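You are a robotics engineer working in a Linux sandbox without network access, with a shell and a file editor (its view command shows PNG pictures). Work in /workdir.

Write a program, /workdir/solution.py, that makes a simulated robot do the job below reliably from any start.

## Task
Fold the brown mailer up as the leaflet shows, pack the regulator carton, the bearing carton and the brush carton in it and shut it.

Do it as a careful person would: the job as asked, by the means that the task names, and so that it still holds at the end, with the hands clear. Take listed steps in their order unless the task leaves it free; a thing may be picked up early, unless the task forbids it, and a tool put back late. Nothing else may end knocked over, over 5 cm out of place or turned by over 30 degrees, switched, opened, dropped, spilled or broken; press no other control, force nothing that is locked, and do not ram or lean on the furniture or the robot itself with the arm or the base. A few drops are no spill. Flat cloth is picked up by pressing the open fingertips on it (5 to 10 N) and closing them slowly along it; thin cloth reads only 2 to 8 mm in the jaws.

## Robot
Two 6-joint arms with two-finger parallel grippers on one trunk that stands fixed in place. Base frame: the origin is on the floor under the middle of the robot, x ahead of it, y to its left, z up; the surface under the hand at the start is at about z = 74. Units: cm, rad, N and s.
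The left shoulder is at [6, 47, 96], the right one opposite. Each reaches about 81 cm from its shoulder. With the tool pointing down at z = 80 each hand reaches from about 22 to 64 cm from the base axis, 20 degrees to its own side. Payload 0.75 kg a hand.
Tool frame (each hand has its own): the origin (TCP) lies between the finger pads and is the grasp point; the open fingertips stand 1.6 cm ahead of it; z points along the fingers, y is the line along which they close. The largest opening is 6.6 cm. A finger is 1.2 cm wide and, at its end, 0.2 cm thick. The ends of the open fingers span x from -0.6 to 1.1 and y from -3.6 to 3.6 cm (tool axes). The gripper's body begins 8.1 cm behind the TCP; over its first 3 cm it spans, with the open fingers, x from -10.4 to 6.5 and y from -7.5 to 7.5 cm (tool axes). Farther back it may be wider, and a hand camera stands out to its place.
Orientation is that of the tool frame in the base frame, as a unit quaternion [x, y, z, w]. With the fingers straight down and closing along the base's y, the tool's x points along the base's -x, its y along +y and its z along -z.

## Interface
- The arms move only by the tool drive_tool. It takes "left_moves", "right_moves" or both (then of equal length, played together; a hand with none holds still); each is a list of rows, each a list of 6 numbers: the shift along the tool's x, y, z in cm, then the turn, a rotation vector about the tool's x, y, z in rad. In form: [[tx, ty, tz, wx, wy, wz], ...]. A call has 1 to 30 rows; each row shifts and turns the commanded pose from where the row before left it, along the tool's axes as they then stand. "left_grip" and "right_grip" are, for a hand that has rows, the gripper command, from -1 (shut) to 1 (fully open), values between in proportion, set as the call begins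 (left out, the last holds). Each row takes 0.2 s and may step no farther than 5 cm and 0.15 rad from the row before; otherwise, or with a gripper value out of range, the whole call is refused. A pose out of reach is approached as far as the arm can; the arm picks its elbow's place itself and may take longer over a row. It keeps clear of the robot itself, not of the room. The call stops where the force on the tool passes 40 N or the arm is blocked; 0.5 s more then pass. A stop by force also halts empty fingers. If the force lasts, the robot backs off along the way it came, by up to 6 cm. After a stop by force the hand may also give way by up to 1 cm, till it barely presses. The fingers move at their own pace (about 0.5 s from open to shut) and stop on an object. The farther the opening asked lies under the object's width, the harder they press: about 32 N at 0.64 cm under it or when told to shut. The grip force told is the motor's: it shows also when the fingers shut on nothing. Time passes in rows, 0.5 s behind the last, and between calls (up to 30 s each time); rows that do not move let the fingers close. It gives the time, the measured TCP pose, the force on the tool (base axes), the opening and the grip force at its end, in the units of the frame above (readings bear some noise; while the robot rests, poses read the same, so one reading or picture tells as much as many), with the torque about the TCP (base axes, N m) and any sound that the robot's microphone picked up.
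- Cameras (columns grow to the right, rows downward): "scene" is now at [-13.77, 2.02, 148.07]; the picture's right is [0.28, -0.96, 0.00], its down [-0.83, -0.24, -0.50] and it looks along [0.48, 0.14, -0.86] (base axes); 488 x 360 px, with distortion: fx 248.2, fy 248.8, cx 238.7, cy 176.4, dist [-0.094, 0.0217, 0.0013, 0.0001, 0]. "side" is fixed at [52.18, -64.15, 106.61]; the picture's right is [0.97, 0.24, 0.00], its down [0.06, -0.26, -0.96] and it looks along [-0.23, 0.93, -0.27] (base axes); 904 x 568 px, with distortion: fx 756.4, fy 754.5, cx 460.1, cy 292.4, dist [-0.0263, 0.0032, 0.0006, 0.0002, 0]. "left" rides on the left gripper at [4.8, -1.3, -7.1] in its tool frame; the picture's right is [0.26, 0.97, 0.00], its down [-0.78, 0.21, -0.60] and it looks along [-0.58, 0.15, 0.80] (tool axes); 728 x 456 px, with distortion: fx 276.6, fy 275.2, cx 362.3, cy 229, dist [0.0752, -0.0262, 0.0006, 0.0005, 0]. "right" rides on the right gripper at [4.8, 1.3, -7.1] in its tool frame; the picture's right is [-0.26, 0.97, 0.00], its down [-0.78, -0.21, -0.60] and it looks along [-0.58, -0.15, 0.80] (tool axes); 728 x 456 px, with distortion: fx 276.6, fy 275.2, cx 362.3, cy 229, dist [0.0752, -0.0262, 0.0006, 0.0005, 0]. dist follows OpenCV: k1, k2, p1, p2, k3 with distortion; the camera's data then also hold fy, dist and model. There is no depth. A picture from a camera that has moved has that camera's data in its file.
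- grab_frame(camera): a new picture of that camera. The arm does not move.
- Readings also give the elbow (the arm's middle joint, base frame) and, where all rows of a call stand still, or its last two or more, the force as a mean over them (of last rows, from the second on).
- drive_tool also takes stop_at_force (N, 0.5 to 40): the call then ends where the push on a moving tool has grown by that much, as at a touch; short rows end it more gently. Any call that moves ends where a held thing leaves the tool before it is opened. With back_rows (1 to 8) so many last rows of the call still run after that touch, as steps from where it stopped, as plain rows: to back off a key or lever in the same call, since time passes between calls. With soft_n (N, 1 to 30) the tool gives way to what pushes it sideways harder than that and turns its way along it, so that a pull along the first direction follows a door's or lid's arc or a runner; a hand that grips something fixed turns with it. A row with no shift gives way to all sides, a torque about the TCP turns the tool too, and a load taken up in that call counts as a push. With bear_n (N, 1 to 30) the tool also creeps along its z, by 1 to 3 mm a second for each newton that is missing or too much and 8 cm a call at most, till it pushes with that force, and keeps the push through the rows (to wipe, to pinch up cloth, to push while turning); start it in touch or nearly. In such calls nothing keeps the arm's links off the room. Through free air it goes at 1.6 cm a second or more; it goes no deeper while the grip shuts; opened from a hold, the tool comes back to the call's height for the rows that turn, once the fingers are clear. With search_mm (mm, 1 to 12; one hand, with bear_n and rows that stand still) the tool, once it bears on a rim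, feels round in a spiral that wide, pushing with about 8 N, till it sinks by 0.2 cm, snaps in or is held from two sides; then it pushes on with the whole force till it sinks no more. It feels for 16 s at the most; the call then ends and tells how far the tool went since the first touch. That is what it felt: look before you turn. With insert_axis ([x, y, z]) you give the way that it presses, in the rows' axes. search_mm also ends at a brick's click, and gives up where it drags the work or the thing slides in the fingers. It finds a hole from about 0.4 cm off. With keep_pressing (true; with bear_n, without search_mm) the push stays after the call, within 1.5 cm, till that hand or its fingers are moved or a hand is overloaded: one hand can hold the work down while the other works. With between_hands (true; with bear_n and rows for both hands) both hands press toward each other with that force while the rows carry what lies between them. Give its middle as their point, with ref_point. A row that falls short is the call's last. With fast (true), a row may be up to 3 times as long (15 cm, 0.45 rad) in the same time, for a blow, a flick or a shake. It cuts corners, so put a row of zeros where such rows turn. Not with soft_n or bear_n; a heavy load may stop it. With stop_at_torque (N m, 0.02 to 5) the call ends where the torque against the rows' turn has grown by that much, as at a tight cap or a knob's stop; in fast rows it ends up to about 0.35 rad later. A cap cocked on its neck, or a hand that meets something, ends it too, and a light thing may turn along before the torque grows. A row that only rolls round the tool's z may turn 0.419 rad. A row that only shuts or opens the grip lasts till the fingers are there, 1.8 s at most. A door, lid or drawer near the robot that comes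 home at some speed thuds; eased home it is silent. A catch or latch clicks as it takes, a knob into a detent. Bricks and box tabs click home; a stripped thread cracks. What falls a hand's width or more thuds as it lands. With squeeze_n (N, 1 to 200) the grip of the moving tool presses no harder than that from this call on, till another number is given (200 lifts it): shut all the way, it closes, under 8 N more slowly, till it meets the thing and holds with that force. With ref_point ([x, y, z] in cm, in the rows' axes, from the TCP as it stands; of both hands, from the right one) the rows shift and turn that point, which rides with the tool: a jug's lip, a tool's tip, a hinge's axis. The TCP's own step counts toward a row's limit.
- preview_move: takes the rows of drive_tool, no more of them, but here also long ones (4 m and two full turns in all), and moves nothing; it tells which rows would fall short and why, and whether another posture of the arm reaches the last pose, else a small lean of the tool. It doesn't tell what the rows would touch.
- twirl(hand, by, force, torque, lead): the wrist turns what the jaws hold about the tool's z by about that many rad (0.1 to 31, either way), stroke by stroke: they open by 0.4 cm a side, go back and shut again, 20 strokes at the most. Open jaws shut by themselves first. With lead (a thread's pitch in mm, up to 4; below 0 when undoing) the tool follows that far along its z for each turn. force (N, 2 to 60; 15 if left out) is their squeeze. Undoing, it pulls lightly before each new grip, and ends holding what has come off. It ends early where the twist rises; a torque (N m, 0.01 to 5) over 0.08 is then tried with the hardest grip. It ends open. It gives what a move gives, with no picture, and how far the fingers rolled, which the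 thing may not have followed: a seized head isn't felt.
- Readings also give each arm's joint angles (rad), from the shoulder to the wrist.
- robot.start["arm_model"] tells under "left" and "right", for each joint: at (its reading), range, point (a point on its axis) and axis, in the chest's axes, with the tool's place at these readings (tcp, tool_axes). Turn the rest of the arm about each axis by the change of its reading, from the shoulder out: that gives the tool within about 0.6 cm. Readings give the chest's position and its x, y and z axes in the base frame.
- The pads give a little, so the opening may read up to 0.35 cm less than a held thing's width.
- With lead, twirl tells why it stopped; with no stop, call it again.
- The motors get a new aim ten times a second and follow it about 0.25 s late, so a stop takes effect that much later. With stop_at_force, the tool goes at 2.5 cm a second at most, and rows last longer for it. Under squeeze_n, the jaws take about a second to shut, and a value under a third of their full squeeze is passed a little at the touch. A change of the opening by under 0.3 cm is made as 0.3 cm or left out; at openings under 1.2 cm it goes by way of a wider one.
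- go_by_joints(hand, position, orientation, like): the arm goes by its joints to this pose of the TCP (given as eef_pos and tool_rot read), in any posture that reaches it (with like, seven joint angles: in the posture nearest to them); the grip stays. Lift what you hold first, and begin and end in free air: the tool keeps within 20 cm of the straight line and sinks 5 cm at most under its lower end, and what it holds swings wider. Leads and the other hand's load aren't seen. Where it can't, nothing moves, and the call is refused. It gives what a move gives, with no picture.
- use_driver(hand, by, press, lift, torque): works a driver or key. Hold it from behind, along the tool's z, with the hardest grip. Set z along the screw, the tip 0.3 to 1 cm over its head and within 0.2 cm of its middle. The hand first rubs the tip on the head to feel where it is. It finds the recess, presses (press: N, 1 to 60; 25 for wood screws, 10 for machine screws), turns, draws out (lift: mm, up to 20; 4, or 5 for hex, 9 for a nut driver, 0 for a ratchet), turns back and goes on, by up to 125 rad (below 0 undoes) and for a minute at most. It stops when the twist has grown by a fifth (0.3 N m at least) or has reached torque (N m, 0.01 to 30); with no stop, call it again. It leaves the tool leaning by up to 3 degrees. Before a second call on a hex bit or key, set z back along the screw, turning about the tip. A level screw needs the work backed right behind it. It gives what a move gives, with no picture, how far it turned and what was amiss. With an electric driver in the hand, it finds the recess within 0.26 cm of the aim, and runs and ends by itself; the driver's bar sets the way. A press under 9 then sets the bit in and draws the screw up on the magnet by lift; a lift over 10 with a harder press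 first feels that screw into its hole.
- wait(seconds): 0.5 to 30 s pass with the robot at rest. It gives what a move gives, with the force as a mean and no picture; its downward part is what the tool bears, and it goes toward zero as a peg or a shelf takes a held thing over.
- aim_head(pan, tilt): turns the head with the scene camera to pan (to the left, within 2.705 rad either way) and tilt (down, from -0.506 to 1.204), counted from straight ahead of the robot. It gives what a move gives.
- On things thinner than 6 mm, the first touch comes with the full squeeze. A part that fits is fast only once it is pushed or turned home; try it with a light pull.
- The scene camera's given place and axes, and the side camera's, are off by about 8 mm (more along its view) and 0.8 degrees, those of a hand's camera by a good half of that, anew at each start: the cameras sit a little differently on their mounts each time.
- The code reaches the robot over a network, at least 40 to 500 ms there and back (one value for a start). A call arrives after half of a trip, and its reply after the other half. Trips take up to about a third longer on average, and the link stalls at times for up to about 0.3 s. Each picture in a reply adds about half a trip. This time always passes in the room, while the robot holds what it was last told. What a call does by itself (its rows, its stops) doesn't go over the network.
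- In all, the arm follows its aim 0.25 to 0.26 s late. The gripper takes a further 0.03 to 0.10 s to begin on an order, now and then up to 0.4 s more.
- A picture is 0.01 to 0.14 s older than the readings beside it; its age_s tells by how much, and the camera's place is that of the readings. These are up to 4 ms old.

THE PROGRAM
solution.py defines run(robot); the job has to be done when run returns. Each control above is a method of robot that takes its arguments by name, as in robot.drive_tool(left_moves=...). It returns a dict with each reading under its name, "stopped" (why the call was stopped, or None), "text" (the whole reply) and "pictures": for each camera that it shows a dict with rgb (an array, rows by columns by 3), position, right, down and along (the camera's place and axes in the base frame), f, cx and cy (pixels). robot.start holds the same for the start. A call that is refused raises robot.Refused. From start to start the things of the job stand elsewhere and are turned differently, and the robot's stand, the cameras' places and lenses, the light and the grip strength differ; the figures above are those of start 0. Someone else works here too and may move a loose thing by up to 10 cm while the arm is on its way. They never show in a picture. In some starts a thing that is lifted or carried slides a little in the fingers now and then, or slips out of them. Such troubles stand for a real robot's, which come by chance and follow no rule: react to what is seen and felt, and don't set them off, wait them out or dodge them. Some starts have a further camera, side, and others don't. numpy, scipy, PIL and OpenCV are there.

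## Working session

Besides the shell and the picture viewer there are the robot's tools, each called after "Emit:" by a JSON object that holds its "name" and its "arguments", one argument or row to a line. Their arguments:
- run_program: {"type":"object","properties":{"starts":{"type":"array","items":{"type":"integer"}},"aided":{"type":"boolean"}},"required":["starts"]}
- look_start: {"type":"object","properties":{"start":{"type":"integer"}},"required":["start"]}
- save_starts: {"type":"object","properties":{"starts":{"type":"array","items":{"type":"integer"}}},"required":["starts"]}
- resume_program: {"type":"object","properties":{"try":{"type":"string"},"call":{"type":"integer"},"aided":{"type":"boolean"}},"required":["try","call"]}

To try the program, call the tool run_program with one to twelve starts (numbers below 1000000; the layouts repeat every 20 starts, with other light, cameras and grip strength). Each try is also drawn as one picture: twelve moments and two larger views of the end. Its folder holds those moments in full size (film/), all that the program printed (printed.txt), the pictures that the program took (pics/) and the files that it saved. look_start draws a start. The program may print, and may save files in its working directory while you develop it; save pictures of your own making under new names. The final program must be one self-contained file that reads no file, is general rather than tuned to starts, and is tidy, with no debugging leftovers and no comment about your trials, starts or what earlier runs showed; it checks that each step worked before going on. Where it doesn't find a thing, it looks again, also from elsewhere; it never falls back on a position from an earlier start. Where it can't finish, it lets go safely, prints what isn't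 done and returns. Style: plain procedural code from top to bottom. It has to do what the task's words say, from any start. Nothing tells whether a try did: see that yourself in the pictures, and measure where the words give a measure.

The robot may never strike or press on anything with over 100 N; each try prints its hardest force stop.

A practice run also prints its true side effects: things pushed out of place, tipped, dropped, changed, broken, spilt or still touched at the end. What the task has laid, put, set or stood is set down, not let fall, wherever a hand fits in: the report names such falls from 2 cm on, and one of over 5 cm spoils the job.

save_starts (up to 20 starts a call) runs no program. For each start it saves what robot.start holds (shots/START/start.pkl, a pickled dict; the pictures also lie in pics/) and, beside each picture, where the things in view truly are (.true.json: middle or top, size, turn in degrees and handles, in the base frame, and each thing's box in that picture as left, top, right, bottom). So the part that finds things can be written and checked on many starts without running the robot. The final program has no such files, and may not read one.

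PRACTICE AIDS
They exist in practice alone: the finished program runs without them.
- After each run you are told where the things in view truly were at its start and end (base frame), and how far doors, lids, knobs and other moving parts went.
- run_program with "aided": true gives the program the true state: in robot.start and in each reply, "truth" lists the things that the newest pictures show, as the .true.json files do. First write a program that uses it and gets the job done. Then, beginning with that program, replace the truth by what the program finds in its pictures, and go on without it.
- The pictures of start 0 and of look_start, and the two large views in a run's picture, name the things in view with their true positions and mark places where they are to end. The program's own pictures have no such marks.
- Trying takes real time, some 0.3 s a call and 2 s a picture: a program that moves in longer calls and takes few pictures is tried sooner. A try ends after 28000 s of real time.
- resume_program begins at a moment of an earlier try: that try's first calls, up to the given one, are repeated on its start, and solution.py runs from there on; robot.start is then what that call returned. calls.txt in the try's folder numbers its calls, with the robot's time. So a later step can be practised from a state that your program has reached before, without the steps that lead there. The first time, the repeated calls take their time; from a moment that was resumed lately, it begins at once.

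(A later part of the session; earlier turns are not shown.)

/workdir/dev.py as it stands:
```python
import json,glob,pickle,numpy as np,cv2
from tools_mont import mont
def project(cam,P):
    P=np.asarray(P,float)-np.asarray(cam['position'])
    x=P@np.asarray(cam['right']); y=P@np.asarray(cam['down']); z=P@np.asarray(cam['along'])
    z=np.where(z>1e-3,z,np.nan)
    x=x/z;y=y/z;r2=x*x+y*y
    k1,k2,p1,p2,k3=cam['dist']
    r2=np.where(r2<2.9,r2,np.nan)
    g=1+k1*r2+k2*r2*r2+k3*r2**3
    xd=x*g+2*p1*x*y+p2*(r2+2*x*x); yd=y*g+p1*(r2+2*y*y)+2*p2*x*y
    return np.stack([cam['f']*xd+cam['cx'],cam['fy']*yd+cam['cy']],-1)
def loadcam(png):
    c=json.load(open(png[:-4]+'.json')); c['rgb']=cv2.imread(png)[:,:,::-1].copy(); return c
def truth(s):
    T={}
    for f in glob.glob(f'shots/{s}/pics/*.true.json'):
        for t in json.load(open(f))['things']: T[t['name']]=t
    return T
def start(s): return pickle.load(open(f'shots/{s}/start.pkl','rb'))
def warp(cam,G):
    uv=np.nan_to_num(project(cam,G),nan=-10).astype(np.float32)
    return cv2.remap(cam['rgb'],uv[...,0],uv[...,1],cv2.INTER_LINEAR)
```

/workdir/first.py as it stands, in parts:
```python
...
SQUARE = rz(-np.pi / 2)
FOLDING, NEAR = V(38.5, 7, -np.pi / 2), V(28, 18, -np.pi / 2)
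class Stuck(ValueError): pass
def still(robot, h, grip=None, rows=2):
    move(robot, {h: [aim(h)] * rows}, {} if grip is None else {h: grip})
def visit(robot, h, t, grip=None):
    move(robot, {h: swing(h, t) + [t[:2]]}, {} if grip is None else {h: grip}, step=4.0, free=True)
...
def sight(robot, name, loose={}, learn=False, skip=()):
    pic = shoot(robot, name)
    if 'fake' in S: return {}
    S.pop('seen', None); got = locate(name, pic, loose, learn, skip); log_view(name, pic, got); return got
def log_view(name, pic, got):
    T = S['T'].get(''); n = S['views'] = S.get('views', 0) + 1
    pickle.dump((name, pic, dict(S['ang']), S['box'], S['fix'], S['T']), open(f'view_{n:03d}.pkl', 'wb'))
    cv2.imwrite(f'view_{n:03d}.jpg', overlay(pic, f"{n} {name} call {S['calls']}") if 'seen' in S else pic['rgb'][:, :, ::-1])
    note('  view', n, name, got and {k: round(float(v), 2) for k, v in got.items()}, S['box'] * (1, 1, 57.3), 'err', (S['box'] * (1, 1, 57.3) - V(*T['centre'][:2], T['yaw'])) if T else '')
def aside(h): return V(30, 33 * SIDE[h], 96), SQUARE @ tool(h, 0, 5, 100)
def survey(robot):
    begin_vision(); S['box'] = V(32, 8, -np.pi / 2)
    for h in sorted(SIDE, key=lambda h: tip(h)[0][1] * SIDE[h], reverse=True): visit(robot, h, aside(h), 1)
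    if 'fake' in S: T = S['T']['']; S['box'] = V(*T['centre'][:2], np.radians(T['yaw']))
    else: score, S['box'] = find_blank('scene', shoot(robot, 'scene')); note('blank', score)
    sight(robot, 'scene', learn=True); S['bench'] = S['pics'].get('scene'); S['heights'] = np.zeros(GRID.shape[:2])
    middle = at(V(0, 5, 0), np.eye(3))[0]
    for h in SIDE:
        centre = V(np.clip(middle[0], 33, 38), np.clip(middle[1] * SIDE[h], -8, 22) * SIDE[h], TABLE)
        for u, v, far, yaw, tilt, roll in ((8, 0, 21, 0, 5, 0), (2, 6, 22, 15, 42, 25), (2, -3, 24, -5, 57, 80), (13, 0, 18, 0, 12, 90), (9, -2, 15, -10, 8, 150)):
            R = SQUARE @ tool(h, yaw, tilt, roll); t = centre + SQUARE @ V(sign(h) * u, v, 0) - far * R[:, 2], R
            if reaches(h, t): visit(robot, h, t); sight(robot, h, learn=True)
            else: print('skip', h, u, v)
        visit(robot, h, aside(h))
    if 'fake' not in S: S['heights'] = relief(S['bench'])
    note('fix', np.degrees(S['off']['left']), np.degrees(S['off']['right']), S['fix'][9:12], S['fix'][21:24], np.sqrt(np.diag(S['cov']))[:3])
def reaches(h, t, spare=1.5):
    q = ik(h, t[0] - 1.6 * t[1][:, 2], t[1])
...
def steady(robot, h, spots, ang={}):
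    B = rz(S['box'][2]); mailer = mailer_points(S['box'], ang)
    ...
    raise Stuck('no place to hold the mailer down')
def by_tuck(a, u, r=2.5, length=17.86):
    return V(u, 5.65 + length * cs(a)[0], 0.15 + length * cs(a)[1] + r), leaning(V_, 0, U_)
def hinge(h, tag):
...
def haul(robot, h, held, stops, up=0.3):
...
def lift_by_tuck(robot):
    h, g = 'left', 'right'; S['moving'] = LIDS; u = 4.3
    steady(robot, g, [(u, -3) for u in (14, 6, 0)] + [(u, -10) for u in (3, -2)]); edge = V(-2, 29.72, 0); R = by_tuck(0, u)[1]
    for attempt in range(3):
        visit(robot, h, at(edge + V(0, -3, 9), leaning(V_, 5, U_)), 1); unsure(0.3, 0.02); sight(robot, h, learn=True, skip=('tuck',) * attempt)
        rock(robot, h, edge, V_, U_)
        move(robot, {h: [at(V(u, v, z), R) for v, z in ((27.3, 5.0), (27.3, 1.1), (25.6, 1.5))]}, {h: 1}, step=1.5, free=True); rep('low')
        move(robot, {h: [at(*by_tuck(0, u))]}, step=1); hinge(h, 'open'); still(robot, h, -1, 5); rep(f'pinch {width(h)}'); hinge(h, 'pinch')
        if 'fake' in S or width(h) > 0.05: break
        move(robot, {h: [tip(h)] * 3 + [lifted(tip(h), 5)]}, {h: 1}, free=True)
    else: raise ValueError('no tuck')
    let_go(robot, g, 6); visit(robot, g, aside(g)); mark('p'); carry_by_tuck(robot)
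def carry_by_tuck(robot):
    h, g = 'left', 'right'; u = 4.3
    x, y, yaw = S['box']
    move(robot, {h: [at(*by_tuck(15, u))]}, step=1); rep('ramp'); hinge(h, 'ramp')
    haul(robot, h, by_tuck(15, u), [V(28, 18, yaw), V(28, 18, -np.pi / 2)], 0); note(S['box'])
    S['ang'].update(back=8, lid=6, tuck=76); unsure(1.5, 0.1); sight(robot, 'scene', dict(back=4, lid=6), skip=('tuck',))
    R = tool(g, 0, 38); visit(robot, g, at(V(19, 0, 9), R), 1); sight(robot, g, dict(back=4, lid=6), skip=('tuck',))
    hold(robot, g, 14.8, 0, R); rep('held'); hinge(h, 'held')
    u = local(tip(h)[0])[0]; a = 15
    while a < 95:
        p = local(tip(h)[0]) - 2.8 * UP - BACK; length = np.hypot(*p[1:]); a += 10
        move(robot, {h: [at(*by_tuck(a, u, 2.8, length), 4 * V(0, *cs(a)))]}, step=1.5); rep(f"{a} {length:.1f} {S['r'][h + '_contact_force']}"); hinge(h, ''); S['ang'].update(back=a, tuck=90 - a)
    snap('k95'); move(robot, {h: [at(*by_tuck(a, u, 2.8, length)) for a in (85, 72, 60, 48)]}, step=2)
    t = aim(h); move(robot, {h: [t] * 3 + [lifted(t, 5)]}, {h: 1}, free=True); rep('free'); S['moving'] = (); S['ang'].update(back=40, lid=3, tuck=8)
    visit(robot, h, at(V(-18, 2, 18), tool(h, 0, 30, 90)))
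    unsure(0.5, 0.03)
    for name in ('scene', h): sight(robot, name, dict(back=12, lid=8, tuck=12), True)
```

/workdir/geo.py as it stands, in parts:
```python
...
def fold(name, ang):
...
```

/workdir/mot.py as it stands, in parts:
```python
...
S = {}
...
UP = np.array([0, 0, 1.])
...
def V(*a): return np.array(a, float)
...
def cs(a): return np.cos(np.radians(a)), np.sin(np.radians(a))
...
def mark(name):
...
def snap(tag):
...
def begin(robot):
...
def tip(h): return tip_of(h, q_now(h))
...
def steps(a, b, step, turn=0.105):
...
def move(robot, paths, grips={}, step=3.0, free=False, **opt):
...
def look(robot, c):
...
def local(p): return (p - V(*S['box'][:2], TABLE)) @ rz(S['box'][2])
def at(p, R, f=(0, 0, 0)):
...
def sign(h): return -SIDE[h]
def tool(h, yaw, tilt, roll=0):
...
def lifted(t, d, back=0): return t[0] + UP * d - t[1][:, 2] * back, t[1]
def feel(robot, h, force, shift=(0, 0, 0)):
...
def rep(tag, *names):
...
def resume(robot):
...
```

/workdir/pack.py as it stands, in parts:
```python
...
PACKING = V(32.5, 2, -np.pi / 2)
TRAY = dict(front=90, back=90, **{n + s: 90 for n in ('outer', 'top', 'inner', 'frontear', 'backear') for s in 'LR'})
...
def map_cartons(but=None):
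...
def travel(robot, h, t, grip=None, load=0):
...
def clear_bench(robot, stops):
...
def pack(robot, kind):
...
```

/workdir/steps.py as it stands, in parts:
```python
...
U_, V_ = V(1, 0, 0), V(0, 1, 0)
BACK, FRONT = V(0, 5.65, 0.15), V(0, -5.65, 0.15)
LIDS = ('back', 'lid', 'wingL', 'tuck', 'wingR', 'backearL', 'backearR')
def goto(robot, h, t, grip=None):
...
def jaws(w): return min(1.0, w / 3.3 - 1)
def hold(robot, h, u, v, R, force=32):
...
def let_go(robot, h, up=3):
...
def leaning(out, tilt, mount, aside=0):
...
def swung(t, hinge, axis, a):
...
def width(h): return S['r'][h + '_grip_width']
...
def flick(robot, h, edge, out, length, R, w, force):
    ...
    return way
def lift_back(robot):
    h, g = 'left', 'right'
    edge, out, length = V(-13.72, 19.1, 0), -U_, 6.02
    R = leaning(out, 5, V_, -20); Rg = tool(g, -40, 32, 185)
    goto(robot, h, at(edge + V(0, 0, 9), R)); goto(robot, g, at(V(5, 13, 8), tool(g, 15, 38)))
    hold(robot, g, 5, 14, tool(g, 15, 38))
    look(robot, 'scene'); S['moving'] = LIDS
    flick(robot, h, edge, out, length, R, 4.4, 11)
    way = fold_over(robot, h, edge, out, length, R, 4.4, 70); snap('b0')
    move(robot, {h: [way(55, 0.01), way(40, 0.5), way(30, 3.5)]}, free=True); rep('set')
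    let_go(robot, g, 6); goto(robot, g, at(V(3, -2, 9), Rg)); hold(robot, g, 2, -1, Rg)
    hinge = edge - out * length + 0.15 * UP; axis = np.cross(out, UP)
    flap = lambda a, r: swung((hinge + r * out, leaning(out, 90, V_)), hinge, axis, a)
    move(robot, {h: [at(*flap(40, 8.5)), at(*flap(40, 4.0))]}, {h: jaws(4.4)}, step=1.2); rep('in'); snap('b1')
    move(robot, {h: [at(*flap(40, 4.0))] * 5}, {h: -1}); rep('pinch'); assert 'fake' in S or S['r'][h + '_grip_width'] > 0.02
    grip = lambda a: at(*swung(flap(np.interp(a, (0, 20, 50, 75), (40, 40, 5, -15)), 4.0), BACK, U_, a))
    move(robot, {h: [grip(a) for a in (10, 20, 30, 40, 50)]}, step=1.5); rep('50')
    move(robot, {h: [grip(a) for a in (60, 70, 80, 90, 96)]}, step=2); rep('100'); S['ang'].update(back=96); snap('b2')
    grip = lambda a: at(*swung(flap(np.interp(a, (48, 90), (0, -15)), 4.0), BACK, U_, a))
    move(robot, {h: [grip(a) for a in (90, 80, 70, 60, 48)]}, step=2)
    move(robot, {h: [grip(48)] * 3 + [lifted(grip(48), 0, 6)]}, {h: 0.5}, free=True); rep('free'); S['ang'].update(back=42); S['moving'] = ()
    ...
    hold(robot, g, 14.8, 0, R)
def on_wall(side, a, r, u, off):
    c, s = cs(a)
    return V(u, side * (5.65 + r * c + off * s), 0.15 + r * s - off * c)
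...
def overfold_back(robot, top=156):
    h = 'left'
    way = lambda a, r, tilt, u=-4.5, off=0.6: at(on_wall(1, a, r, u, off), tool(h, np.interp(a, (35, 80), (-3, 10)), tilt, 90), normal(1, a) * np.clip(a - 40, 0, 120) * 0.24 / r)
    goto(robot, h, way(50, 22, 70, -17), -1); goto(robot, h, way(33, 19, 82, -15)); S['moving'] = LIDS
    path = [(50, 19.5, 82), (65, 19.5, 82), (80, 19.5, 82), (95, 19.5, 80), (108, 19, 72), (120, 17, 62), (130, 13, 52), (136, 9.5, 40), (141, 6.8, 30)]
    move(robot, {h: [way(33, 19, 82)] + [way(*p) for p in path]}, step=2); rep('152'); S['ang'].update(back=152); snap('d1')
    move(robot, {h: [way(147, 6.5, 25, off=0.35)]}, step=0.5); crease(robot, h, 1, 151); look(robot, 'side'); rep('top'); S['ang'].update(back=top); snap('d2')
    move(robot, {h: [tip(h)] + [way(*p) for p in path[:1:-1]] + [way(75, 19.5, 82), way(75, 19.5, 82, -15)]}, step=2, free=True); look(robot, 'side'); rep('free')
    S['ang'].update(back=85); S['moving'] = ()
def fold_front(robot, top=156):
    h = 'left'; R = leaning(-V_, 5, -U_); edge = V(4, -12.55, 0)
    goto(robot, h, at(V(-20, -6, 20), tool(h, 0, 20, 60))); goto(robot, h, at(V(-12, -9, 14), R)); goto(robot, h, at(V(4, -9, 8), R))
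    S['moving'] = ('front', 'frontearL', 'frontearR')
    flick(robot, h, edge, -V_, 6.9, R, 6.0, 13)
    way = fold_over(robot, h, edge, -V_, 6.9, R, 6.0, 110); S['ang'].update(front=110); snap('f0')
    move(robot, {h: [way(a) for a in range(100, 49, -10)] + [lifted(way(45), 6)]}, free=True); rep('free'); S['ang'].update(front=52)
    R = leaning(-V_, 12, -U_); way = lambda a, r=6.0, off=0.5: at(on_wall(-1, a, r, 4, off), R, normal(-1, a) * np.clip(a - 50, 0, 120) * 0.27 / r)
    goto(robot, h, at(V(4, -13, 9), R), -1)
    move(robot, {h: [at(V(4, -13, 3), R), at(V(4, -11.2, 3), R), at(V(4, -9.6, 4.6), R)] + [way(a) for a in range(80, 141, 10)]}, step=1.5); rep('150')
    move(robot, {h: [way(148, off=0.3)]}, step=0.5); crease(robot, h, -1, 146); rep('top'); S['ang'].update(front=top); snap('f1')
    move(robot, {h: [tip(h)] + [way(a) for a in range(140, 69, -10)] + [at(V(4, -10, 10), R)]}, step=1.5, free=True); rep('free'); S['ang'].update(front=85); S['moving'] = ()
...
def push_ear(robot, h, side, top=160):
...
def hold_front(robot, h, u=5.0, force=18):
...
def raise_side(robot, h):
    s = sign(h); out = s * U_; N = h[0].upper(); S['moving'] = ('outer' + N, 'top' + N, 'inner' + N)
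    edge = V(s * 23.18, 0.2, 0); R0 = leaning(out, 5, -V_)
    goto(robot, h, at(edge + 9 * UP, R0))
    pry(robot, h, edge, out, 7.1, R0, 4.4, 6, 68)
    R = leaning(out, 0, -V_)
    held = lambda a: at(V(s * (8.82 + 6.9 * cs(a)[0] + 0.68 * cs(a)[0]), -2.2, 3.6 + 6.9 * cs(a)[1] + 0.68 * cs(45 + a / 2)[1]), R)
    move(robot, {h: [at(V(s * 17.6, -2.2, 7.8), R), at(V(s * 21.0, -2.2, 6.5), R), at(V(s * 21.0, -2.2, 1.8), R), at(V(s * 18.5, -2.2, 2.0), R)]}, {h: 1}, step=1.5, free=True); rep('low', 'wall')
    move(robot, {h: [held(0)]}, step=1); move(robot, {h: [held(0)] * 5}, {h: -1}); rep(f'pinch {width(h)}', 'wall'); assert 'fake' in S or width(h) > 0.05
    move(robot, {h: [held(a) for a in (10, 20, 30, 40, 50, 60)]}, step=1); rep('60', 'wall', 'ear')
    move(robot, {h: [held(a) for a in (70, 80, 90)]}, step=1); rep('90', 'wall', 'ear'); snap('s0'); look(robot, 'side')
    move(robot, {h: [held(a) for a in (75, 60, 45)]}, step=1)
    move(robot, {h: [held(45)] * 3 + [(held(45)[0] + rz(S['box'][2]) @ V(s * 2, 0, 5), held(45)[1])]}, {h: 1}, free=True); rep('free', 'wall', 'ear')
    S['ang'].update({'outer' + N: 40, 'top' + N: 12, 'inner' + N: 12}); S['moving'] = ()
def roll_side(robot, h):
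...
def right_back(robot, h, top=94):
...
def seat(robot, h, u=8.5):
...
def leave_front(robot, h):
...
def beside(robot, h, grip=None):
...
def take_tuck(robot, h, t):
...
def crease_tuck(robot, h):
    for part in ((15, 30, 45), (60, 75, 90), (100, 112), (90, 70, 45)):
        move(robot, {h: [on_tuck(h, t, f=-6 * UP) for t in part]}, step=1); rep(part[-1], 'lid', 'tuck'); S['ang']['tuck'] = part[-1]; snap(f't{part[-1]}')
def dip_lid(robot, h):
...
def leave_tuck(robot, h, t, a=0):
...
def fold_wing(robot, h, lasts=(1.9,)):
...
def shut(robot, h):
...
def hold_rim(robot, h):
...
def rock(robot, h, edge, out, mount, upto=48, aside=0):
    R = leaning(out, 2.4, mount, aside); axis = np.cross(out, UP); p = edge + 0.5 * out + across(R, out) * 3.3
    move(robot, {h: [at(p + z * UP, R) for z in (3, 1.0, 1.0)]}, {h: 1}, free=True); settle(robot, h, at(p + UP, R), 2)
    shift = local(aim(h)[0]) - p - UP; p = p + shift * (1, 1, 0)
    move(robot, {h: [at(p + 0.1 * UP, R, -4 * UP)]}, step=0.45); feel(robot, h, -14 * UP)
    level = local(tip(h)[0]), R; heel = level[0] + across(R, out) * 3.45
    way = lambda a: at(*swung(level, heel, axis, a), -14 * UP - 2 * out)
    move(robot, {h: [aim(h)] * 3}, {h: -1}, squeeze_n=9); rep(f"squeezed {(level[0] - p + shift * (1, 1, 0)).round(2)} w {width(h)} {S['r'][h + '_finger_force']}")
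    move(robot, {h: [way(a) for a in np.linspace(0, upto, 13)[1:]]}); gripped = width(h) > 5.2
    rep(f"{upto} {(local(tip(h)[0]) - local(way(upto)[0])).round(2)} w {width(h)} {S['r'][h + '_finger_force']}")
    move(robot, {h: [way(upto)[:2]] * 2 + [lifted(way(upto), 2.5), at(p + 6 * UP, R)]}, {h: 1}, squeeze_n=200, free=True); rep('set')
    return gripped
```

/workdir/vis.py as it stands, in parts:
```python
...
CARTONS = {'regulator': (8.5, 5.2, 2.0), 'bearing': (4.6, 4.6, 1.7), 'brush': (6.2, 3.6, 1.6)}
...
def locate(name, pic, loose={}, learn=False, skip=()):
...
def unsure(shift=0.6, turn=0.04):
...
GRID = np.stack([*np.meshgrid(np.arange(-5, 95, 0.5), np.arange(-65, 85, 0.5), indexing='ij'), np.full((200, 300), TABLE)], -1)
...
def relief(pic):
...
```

```bash
cd /workdir; python - <<'E'
s=open('/workdir/steps.py').read()
s=s.replace("feel(robot, h, -14 * UP)\n    level","feel(robot, h, -17 * UP)\n    level").replace("-14 * UP - 2 * out","-17 * UP - 3 * out").replace("squeeze_n=9); rep(f\"squeezed","squeeze_n=13); rep(f\"squeezed")
s=s.replace("    flick(robot, h, edge, -V_, 6.9, R, 6.0, 13)\n","")
a=s.index("    edge = V(s * 23.18, 0.2, 0); R0"); b=s.index("    move(robot, {h: [held(a) for a in (10, 20, 30, 40, 50, 60)]}")
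s=s[:a]+'''    edge = V(s * 23.18, -1.2, 0); R = leaning(out, 0, -V_)
    held = lambda a: at(V(s * (8.82 + 6.9 * cs(a)[0] + 0.68 * cs(a)[0]), -2.2, 3.6 + 6.9 * cs(a)[1] + 0.68 * cs(45 + a / 2)[1]), R)
    for attempt in range(3):
        goto(robot, h, at(edge - 3 * out + 8 * UP, R), 1)
        if not rock(robot, h, edge, out, -V_, 42) and 'fake' not in S: continue
        move(robot, {h: [at(V(s * u, -2.2, z), R) for u, z in ((20.8, 5), (20.8, 1.0), (19.0, 1.6), (17.8, 2.9))]}, {h: 1}, step=1.5, free=True); rep('low', 'wall')
        move(robot, {h: [held(0)]}, step=1); move(robot, {h: [held(0)] * 5}, {h: -1}); rep(f'pinch {width(h)} {local(tip(h)[0]).round(1)}', 'wall')
        if 'fake' in S or width(h) > 0.05: break
        move(robot, {h: [tip(h)] * 3 + [lifted(tip(h), 5)]}, {h: 1}, free=True)
    else: raise ValueError('no side')
'''+s[b:]
s=s.replace("snap('s0'); look(robot, 'side')","snap('s0')").replace("look(robot, 'side'); ","").replace("; look(robot, 'side')","")
s=s.replace("for part in ((15, 30, 45), (60, 75, 90), (100, 112), (90, 70, 45)):","for part in ((15, 30, 45, 60, 75, 90), (100, 112, 120), (90, 70, 45)):")
a=s.index("def lift_back("); b=s.index("def on_wall(")
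s=s[:a]+s[b:]
open('/workdir/steps.py','w').write(s)
s=open('/workdir/first.py').read()
s=s.replace("    if 'fake' not in S: S['heights'] = relief(S['bench'])\n","    S['heights'] = relief(S['bench']) if 'fake' not in S else np.load(f\"tmp/relief{int(S['fake'].n in (9, 10, 13, 15))}.npy\")\n")
s=s.replace("got = locate(name, pic, loose, learn, skip); log_view(name, pic, got); return got","got = locate(name, pic, loose, learn, skip); log_view(name, pic, got)\n    if got: S['ang'].update({k: got[k] for k in loose if k in got})\n    return got")
s=s.replace("def by_tuck(a, u, r=2.5,","def by_tuck(a, u, r=3.0,")
s=s.replace("hinge(h, 'open'); ","").replace("; hinge(h, 'pinch')","").replace("; hinge(h, 'ramp')","").replace("; hinge(h, 'held')","").replace("; hinge(h, '')","")
s=s.replace("move(robot, {h: [at(*by_tuck(0, u))]}, step=1)","move(robot, {h: [at(*by_tuck(0, u, 2.5))]}, step=1)")
s=s.replace("        rock(robot, h, edge, V_, U_)\n","        if not rock(robot, h, edge, V_, U_) and 'fake' not in S: continue\n")
s=s.replace("visit(robot, g, aside(g)); mark('p'); carry_by_tuck(robot)","visit(robot, g, aside(g)); carry_by_tuck(robot)")
s=s.replace("[V(28, 18, yaw), V(28, 18, -np.pi / 2)]","[V(*NEAR[:2], yaw), NEAR]")
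a=s.index("    while a < 95:")
s=s[:a]+'''    while a < 100:
        p = local(tip(h)[0]) - 3.1 * UP - BACK; length = np.hypot(*p[1:]); a += 11
        move(robot, {h: [at(*by_tuck(a, u, 3.1, length), 4 * V(0, *cs(a)))]}, step=1.5); S['ang'].update(back=a, tuck=90 - a)
    rep('top'); snap('k95'); t = at(*by_tuck(85, u, 3.1, length))
    move(robot, {h: [t]}, step=2); move(robot, {h: [t] * 2 + [at(*by_tuck(70, u, 5.5, length)), at(*by_tuck(62, u, 9.5, length))]}, {h: 1}, free=True); rep('free'); S['moving'] = (); S['ang'].update(back=38, lid=2, tuck=8)
def lift_by_wing(robot):
    h, g = 'left', 'right'; S['moving'] = LIDS
    edge, out = V(-13.72, 19.1, 0), -U_; hinge = V(-7.7, 19.1, 0.15)
    flap = lambda a, r: swung((hinge + r * out, leaning(out, 90, V_)), hinge, np.cross(out, UP), a)
    steady(robot, g, [(6, -3), (14.8, 0)], dict(back=95))
    for attempt in range(3):
        visit(robot, h, at(edge + V(2, -3, 9), leaning(out, 5, V_, -20)), 1); unsure(0.3, 0.02); sight(robot, h, learn=True, skip=('wingL',) * attempt)
        if not rock(robot, h, edge, out, V_, 52, -15) and 'fake' not in S: continue
        move(robot, {h: [at(*flap(48, 9.5)), at(*flap(36, 8.0)), at(*flap(36, 4.2)), at(*flap(40, 4.0))]}, {h: jaws(4.8)}, step=1.5); rep('in'); snap('b1')
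        still(robot, h, -1, 5); rep(f'pinch {width(h)}')
        if 'fake' in S or width(h) > 0.05: break
        move(robot, {h: [tip(h)] * 3 + [lifted(tip(h), 2, 5)]}, {h: 1}, free=True)
    else: raise Stuck('the lid wing does not come up')
    grip = lambda a: at(*swung(flap(np.interp(a, (0, 20, 50, 75), (40, 40, 5, -15)), 4.0), BACK, U_, a))
    move(robot, {h: [grip(a) for a in (10, 20, 30, 40, 50, 60, 70, 80, 90, 96)]}, step=1.5); rep('100'); S['ang'].update(back=96); snap('b2')
    grip = lambda a: at(*swung(flap(np.interp(a, (48, 90), (0, -15)), 4.0), BACK, U_, a))
    move(robot, {h: [grip(a) for a in (90, 80, 70, 60, 48)]}, step=2)
    move(robot, {h: [grip(48)] * 3 + [lifted(grip(48), 0, 6)]}, {h: 0.5}, free=True); rep('free'); S['ang'].update(back=40, wingL=5); S['moving'] = ()
def glance(robot, h, loose={}, pose=None):
    visit(robot, h, pose or at(V(sign(h) * 21, -2.5, 15), tool(h, 0, 28, 90)), 1); unsure(0.6, 0.04)
    got = sight(robot, h, loose, True); S.setdefault('boxes', {})[h] = S['box']; return got
def fetch(robot):
    h, g = 'left', 'right'
    def held(u=-5.3, **ang):
        M, t = fold('tuck', {**S['ang'], **ang}); return M @ V(u, 25.9, 0.15) + t, M @ leaning(-U_, 90, -V_)
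    for attempt in range(3):
        glance(robot, h, dict(back=12, lid=8, tuck=12), at(V(-18, 3, 17), tool(h, 0, 30, 90))); goto(robot, h, at(V(-22, 8, 20), tool(h, 0, 20, 160)))
        goto(robot, h, at(*held(-12)), 1); snap('d0'); S['moving'] = LIDS
        move(robot, {h: [at(*held())]}); still(robot, h, -1, 5); rep(f'pinch {width(h)}')
        if 'fake' in S or width(h) > 0.05: break
        move(robot, {h: [tip(h)] * 3 + [at(*held(-14))]}, {h: 1}, free=True)
    else: raise Stuck('the tuck flap slips from the fingers')
    S['ang'].update(lid=0, tuck=0); move(robot, {h: [at(*held(tuck=-9)), at(*held())]}, step=1)
    let_go(robot, g, 8); visit(robot, g, (V(*FOLDING[:2], 91) + V(-2, -21, 0), SQUARE @ tool(g, 0, 28, 90)), 1)
    haul(robot, h, held(), [FOLDING], 0.4)
    move(robot, {h: [at(*held())] * 3 + [at(*held(-14))]}, {h: 1}, free=True); S['moving'] = ()
    unsure(1.5, 0.1); sight(robot, 'scene', dict(back=6)); glance(robot, g, dict(back=6))
    R = tool(g, 10, 38); goto(robot, g, at(V(17, 0, 8), R)); hold(robot, g, 14.8, 0, R)
    glance(robot, h, dict(back=6, lid=5, tuck=6), at(V(-18, -2, 15), tool(h, 0, 30, 90)))
def lift_front(robot):
    h = 'left'; edge = V(-3, -12.55, 0); S['moving'] = ('front', 'frontearL', 'frontearR')
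    for attempt in range(3):
        goto(robot, h, at(edge + V(0, 3, 7), leaning(-V_, 0, -U_)), 1)
        if rock(robot, h, edge, -V_, -U_, 48) or 'fake' in S: break
    else: raise Stuck('the front wall does not come up')
    S['ang'].update(front=18); S['moving'] = (); goto(robot, h, at(V(-20, -2, 16), tool(h, 0, 25, 90)))
'''
open('/workdir/first.py','w').write(s)
E
cat > job.py <<'E'
from pack import *
EARS = dict(backearL=10, backearR=10, frontearL=10, frontearR=10)
def stage_a(robot):
    survey(robot); mark('v')
def stage_b(robot):
    S['tuck'] = all(reaches('left', at(p, leaning(V_, 0, U_)), 2) for p in (V(-2, 27, 0), V(4.3, 27.3, 1)))
    box = S['box']; clear_bench(robot, [(box, 1), (V(*NEAR[:2], box[2]), 1), (NEAR, 0), (FOLDING, 0)] if S['tuck'] else [(box, 0), (FOLDING, 0)]); mark('c')
def stage_c(robot):
    (lift_by_tuck if S['tuck'] else lift_by_wing)(robot); mark('k')
def stage_d(robot):
    fetch(robot); mark('g')
def stage_e(robot):
    lift_front(robot); overfold_back(robot); S['ang'].update(backearL=-26, backearR=-26, back=89); mark('d')
def stage_f(robot):
    glance(robot, 'left', dict(back=8, front=8, backearL=10)); fold_front(robot); S['ang'].update(frontearL=-6, frontearR=-6, front=82); mark('f')
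def stage_g(robot):
    glance(robot, 'left', dict(back=6, front=6, backearL=10, frontearL=8))
    push_ear(robot, 'left', 1); push_ear(robot, 'left', -1); S['ang'].update(back=78, front=68); mark('e2')
def stage_h(robot):
    glance(robot, 'left', dict(back=10, front=10, backearL=10, frontearL=10)); hold_front(robot, 'left'); let_go(robot, 'right', 8); S['ang'].update(front=88)
    glance(robot, 'right', dict(back=10, backearR=10, frontearR=10))
    push_ear(robot, 'right', 1); push_ear(robot, 'right', -1); S['ang'].update(back=66); mark('e4')
def stage_i(robot):
    glance(robot, 'right', dict(back=12, backearR=10, frontearR=10))
    raise_side(robot, 'right'); right_back(robot, 'right'); mark('rb')
def stage_j(robot):
    roll_side(robot, 'right'); seat(robot, 'right'); S['ang'].update(back=90, front=90, backearR=90, frontearR=90); mark('s2')
def stage_k(robot):
    glance(robot, 'right'); hold_front(robot, 'right'); leave_front(robot, 'left'); glance(robot, 'left', dict(backearL=10, frontearL=10))
    raise_side(robot, 'left'); mark('s3')
def stage_l(robot):
    roll_side(robot, 'left'); seat(robot, 'left'); S['ang'].update(TRAY); glance(robot, 'left'); mark('box')
def stage_m(robot):
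    h = 'right'; visit(robot, 'left', aside('left')); p, R = tip(h); move(robot, {h: [(p, R)]})
    haul(robot, h, (local(p), rz(S['box'][2]).T @ R), [PACKING], 0.25); leave_front(robot, h)
    unsure(1.5, 0.1)
    for h in ('right', 'left'): glance(robot, h, dict(lid=5))
    mark('m')
def stage_n(robot):
    for kind in CARTONS: pack(robot, kind)
    mark('n')
def stage_o(robot):
    for h in ('right', 'left'): map_cartons(); travel(robot, h, at(V(sign(h) * 21, -2.5, 15), tool(h, 0, 28, 90)), 1); glance(robot, h, dict(lid=5, tuck=6))
    take_tuck(robot, 'left', 0); crease_tuck(robot, 'left'); mark('t')
def stage_p(robot):
    beside(robot, 'right'); fold_wing(robot, 'right', (1.0,)); take_tuck(robot, 'right', 45); leave_tuck(robot, 'left', 45); feel(robot, 'right', -6 * UP)
    fold_wing(robot, 'left', (1.0,)); mark('w2')
def stage_q(robot):
    dip_lid(robot, 'right'); leave_tuck(robot, 'right', 48, 30); S['ang'].update(lid=33, tuck=50); goto(robot, 'right', at(V(24, 2, 21), tool('right', 0, 40, 0))); hold_rim(robot, 'left'); mark('bs')
def stage_r(robot):
    shut(robot, 'right'); let_go(robot, 'left', 5); S['ang'].update(lid=90, tuck=90)
    for h in SIDE: visit(robot, h, at(V(sign(h) * 21, -2.5, 17), tool(h, 0, 28, 90)), 1)
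    rep('end'); mark('z')
ORDER = dict(zip('start v c k g d f e2 e4 rb s2 s3 box m n t w2 bs z'.split(), [globals()['stage_' + c] for c in 'abcdefghijklmnopqr'] + [None]))
def go(robot, until='z'):
    if robot.start['time'] < 1: begin(robot); now = 'start'
    else: now = resume(robot)
    keys = list(ORDER)
    for k in keys[keys.index(now):keys.index(until)]: ORDER[k](robot)
E
cat > solution.py <<'E'
import sys; sys.path.insert(0,'/workdir')
from job import *
def run(robot): go(robot)
E
grep -h -A8 "def run" runs/04[0-4]_start10/solution.py | grep -v restore | cut -c1-260
python - <<'E'
import sys,pickle; sys.path.insert(0,'/workdir')
from pack import *
from dev import *
name,pic,ang,box,fix,T=pickle.load(open('runs/046_start0/view_001.pkl','rb')); S['fix']=pickle.load(open('runs/046_start0/mark_v.pkl','rb'))['fix']
H=relief(pic)
for k,size in CARTONS.items():
    c=truth(0)[k+' carton']['centre']; H[(np.linalg.norm(GRID[...,:2]-c[:2]-(0.8,0),axis=-1)<np.hypot(*size[:2])/2+1.8)&(H<3)]=0
np.save('tmp/relief0.npy',H)
G=np.full(H.shape,2.5); G[(GRID[...,0]>26)&(GRID[...,0]<68)&(GRID[...,1]<28)&(GRID[...,1]>-38)]=0; np.save('tmp/relief1.npy',G)
cv2.imwrite('tmp/a.png',cv2.resize(np.clip(H[::-1,::-1]*40,0,255).astype(np.uint8),None,fx=2,fy=2))
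E
```

```text
def run(robot):
    begin(robot)
    if 'fake' in S:
        S['box']=V(38.5,6.4,np.radians(-90)); S['ang']=dict(front=90,back=89,frontearL=90,frontearR=90,backearL=90,backearR=90,outerR=90,topR=90,innerR=90,outerL=90,topL=90,innerL=90); home(robot,'right'); home(robot,'left')
    take_tuck(robot,'left',0); crease_tuck(robot,'left'); mark('t')
    beside(robot,'right'); fold_wing(robot,'right',(2.7,2.2,1.8)); look(robot,'side'); mark('w1')
    take_tuck(robot,'right',45); leave_tuck(robot,'left',45); feel(robot,'right',-6*UP); fold_wing(robot,'left',(1.9,)); leave_tuck(robot,'right',45); look(robot,'side'); rep('end'); mark('w2')
--
def run(robot):
    begin(robot)
    if 'fake' in S:
        S['box']=V(38.5,6.4,np.radians(-90)); S['ang']=dict(front=90,back=89,frontearL=90,frontearR=90,backearL=90,backearR=90,outerR=90,topR=90,innerR=90,outerL=90,topL=90,innerL=90); home(robot,'right'); home(robot,'left'); take_tuck(robot,'left',0); crease_
    beside(robot,'right'); fold_wing(robot,'right',(1.0,)); mark('w1')
    take_tuck(robot,'right',45); leave_tuck(robot,'left',45); feel(robot,'right',-6*UP); fold_wing(robot,'left',(1.0,)); mark('w2'); dip_lid(robot,'right'); leave_tuck(robot,'right',48,32)
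    goto(robot,'right',at(V(24,2,21),tool('right',0,40,0))); true_box(); backstop(robot,'left'); mark('bs'); shut(robot,'right'); move(robot,{'left':[lifted(tip('left'),1,6)]}); home(robot,'right'); home(robot,'left'); robot.wait(seconds=5); look(robot,'side')
--
def run(robot):
    begin(robot)
    dip_lid(robot,'right'); leave_tuck(robot,'right',48,24)
    goto(robot,'right',at(V(24,2,21),tool('right',0,40,0))); true_box(); backstop(robot,'left'); mark('bs'); shut(robot,'right'); move(robot,{'left':[lifted(tip('left'),1,6)]}); home(robot,'right'); home(robot,'left'); keep(robot.wait(seconds=10)); look(robot,
--
def run(robot):
    begin(robot)
    dip_lid(robot,'right'); leave_tuck(robot,'right',48,30)
    goto(robot,'right',at(V(24,2,21),tool('right',0,40,0))); true_box(); hold_rim(robot,'left'); mark('bs'); shut(robot,'right'); move(robot,{'left':[tip('left'),lifted(tip('left'),1,6)]}); home(robot,'right'); home(robot,'left'); keep(robot.wait(seconds=10));
--
def run(robot):
    begin(robot)
    if 'fake' in S:
        S['box']=V(38.5,7.2,np.radians(-90)); S['ang']=dict(front=90,back=89,frontearL=90,frontearR=90,backearL=90,backearR=90,outerR=90,topR=90,innerR=90,outerL=90,topL=90,innerL=90,wingL=90,wingR=90,lid=33,tuck=43); home(robot,'right'); home(robot,'left'); g
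    shut(robot,'right'); move(robot,{'left':[tip('left'),lifted(tip('left'),1,6)]}); home(robot,'right'); home(robot,'left'); keep(robot.wait(seconds=10)); look(robot,'side'); rep('end')
```

View /workdir/tmp/a.png

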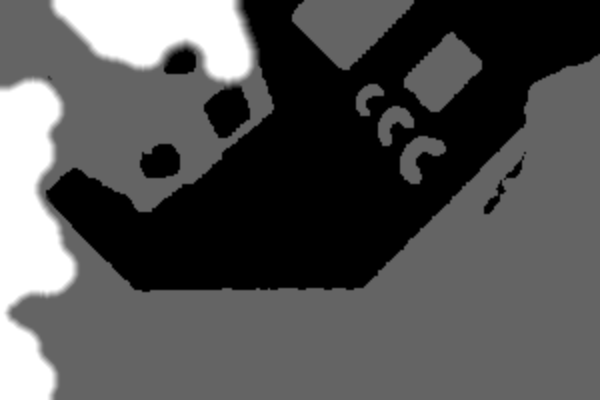

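```bash
cd /workdir; ls; wc -l *.py
```

```text
__pycache__
dev.py
dry.py
first.py
geo.py
job.py
kin.py
matplotlib_free.py
mot.py
mot0.py
pack.py
pics
plan.py
runs
shots
show.py
solution.py
start0
steps.py
tmp
tools_mont.py
views.py
vis.py
vis0.py
   23 dev.py
  102 dry.py
  152 first.py
   25 geo.py
   59 job.py
   48 kin.py
    5 matplotlib_free.py
  129 mot.py
   39 mot0.py
  180 pack.py
   73 plan.py
   11 show.py
    3 solution.py
  266 steps.py
   11 tools_mont.py
    5 views.py
  156 vis.py
   56 vis0.py
 1343 total
```

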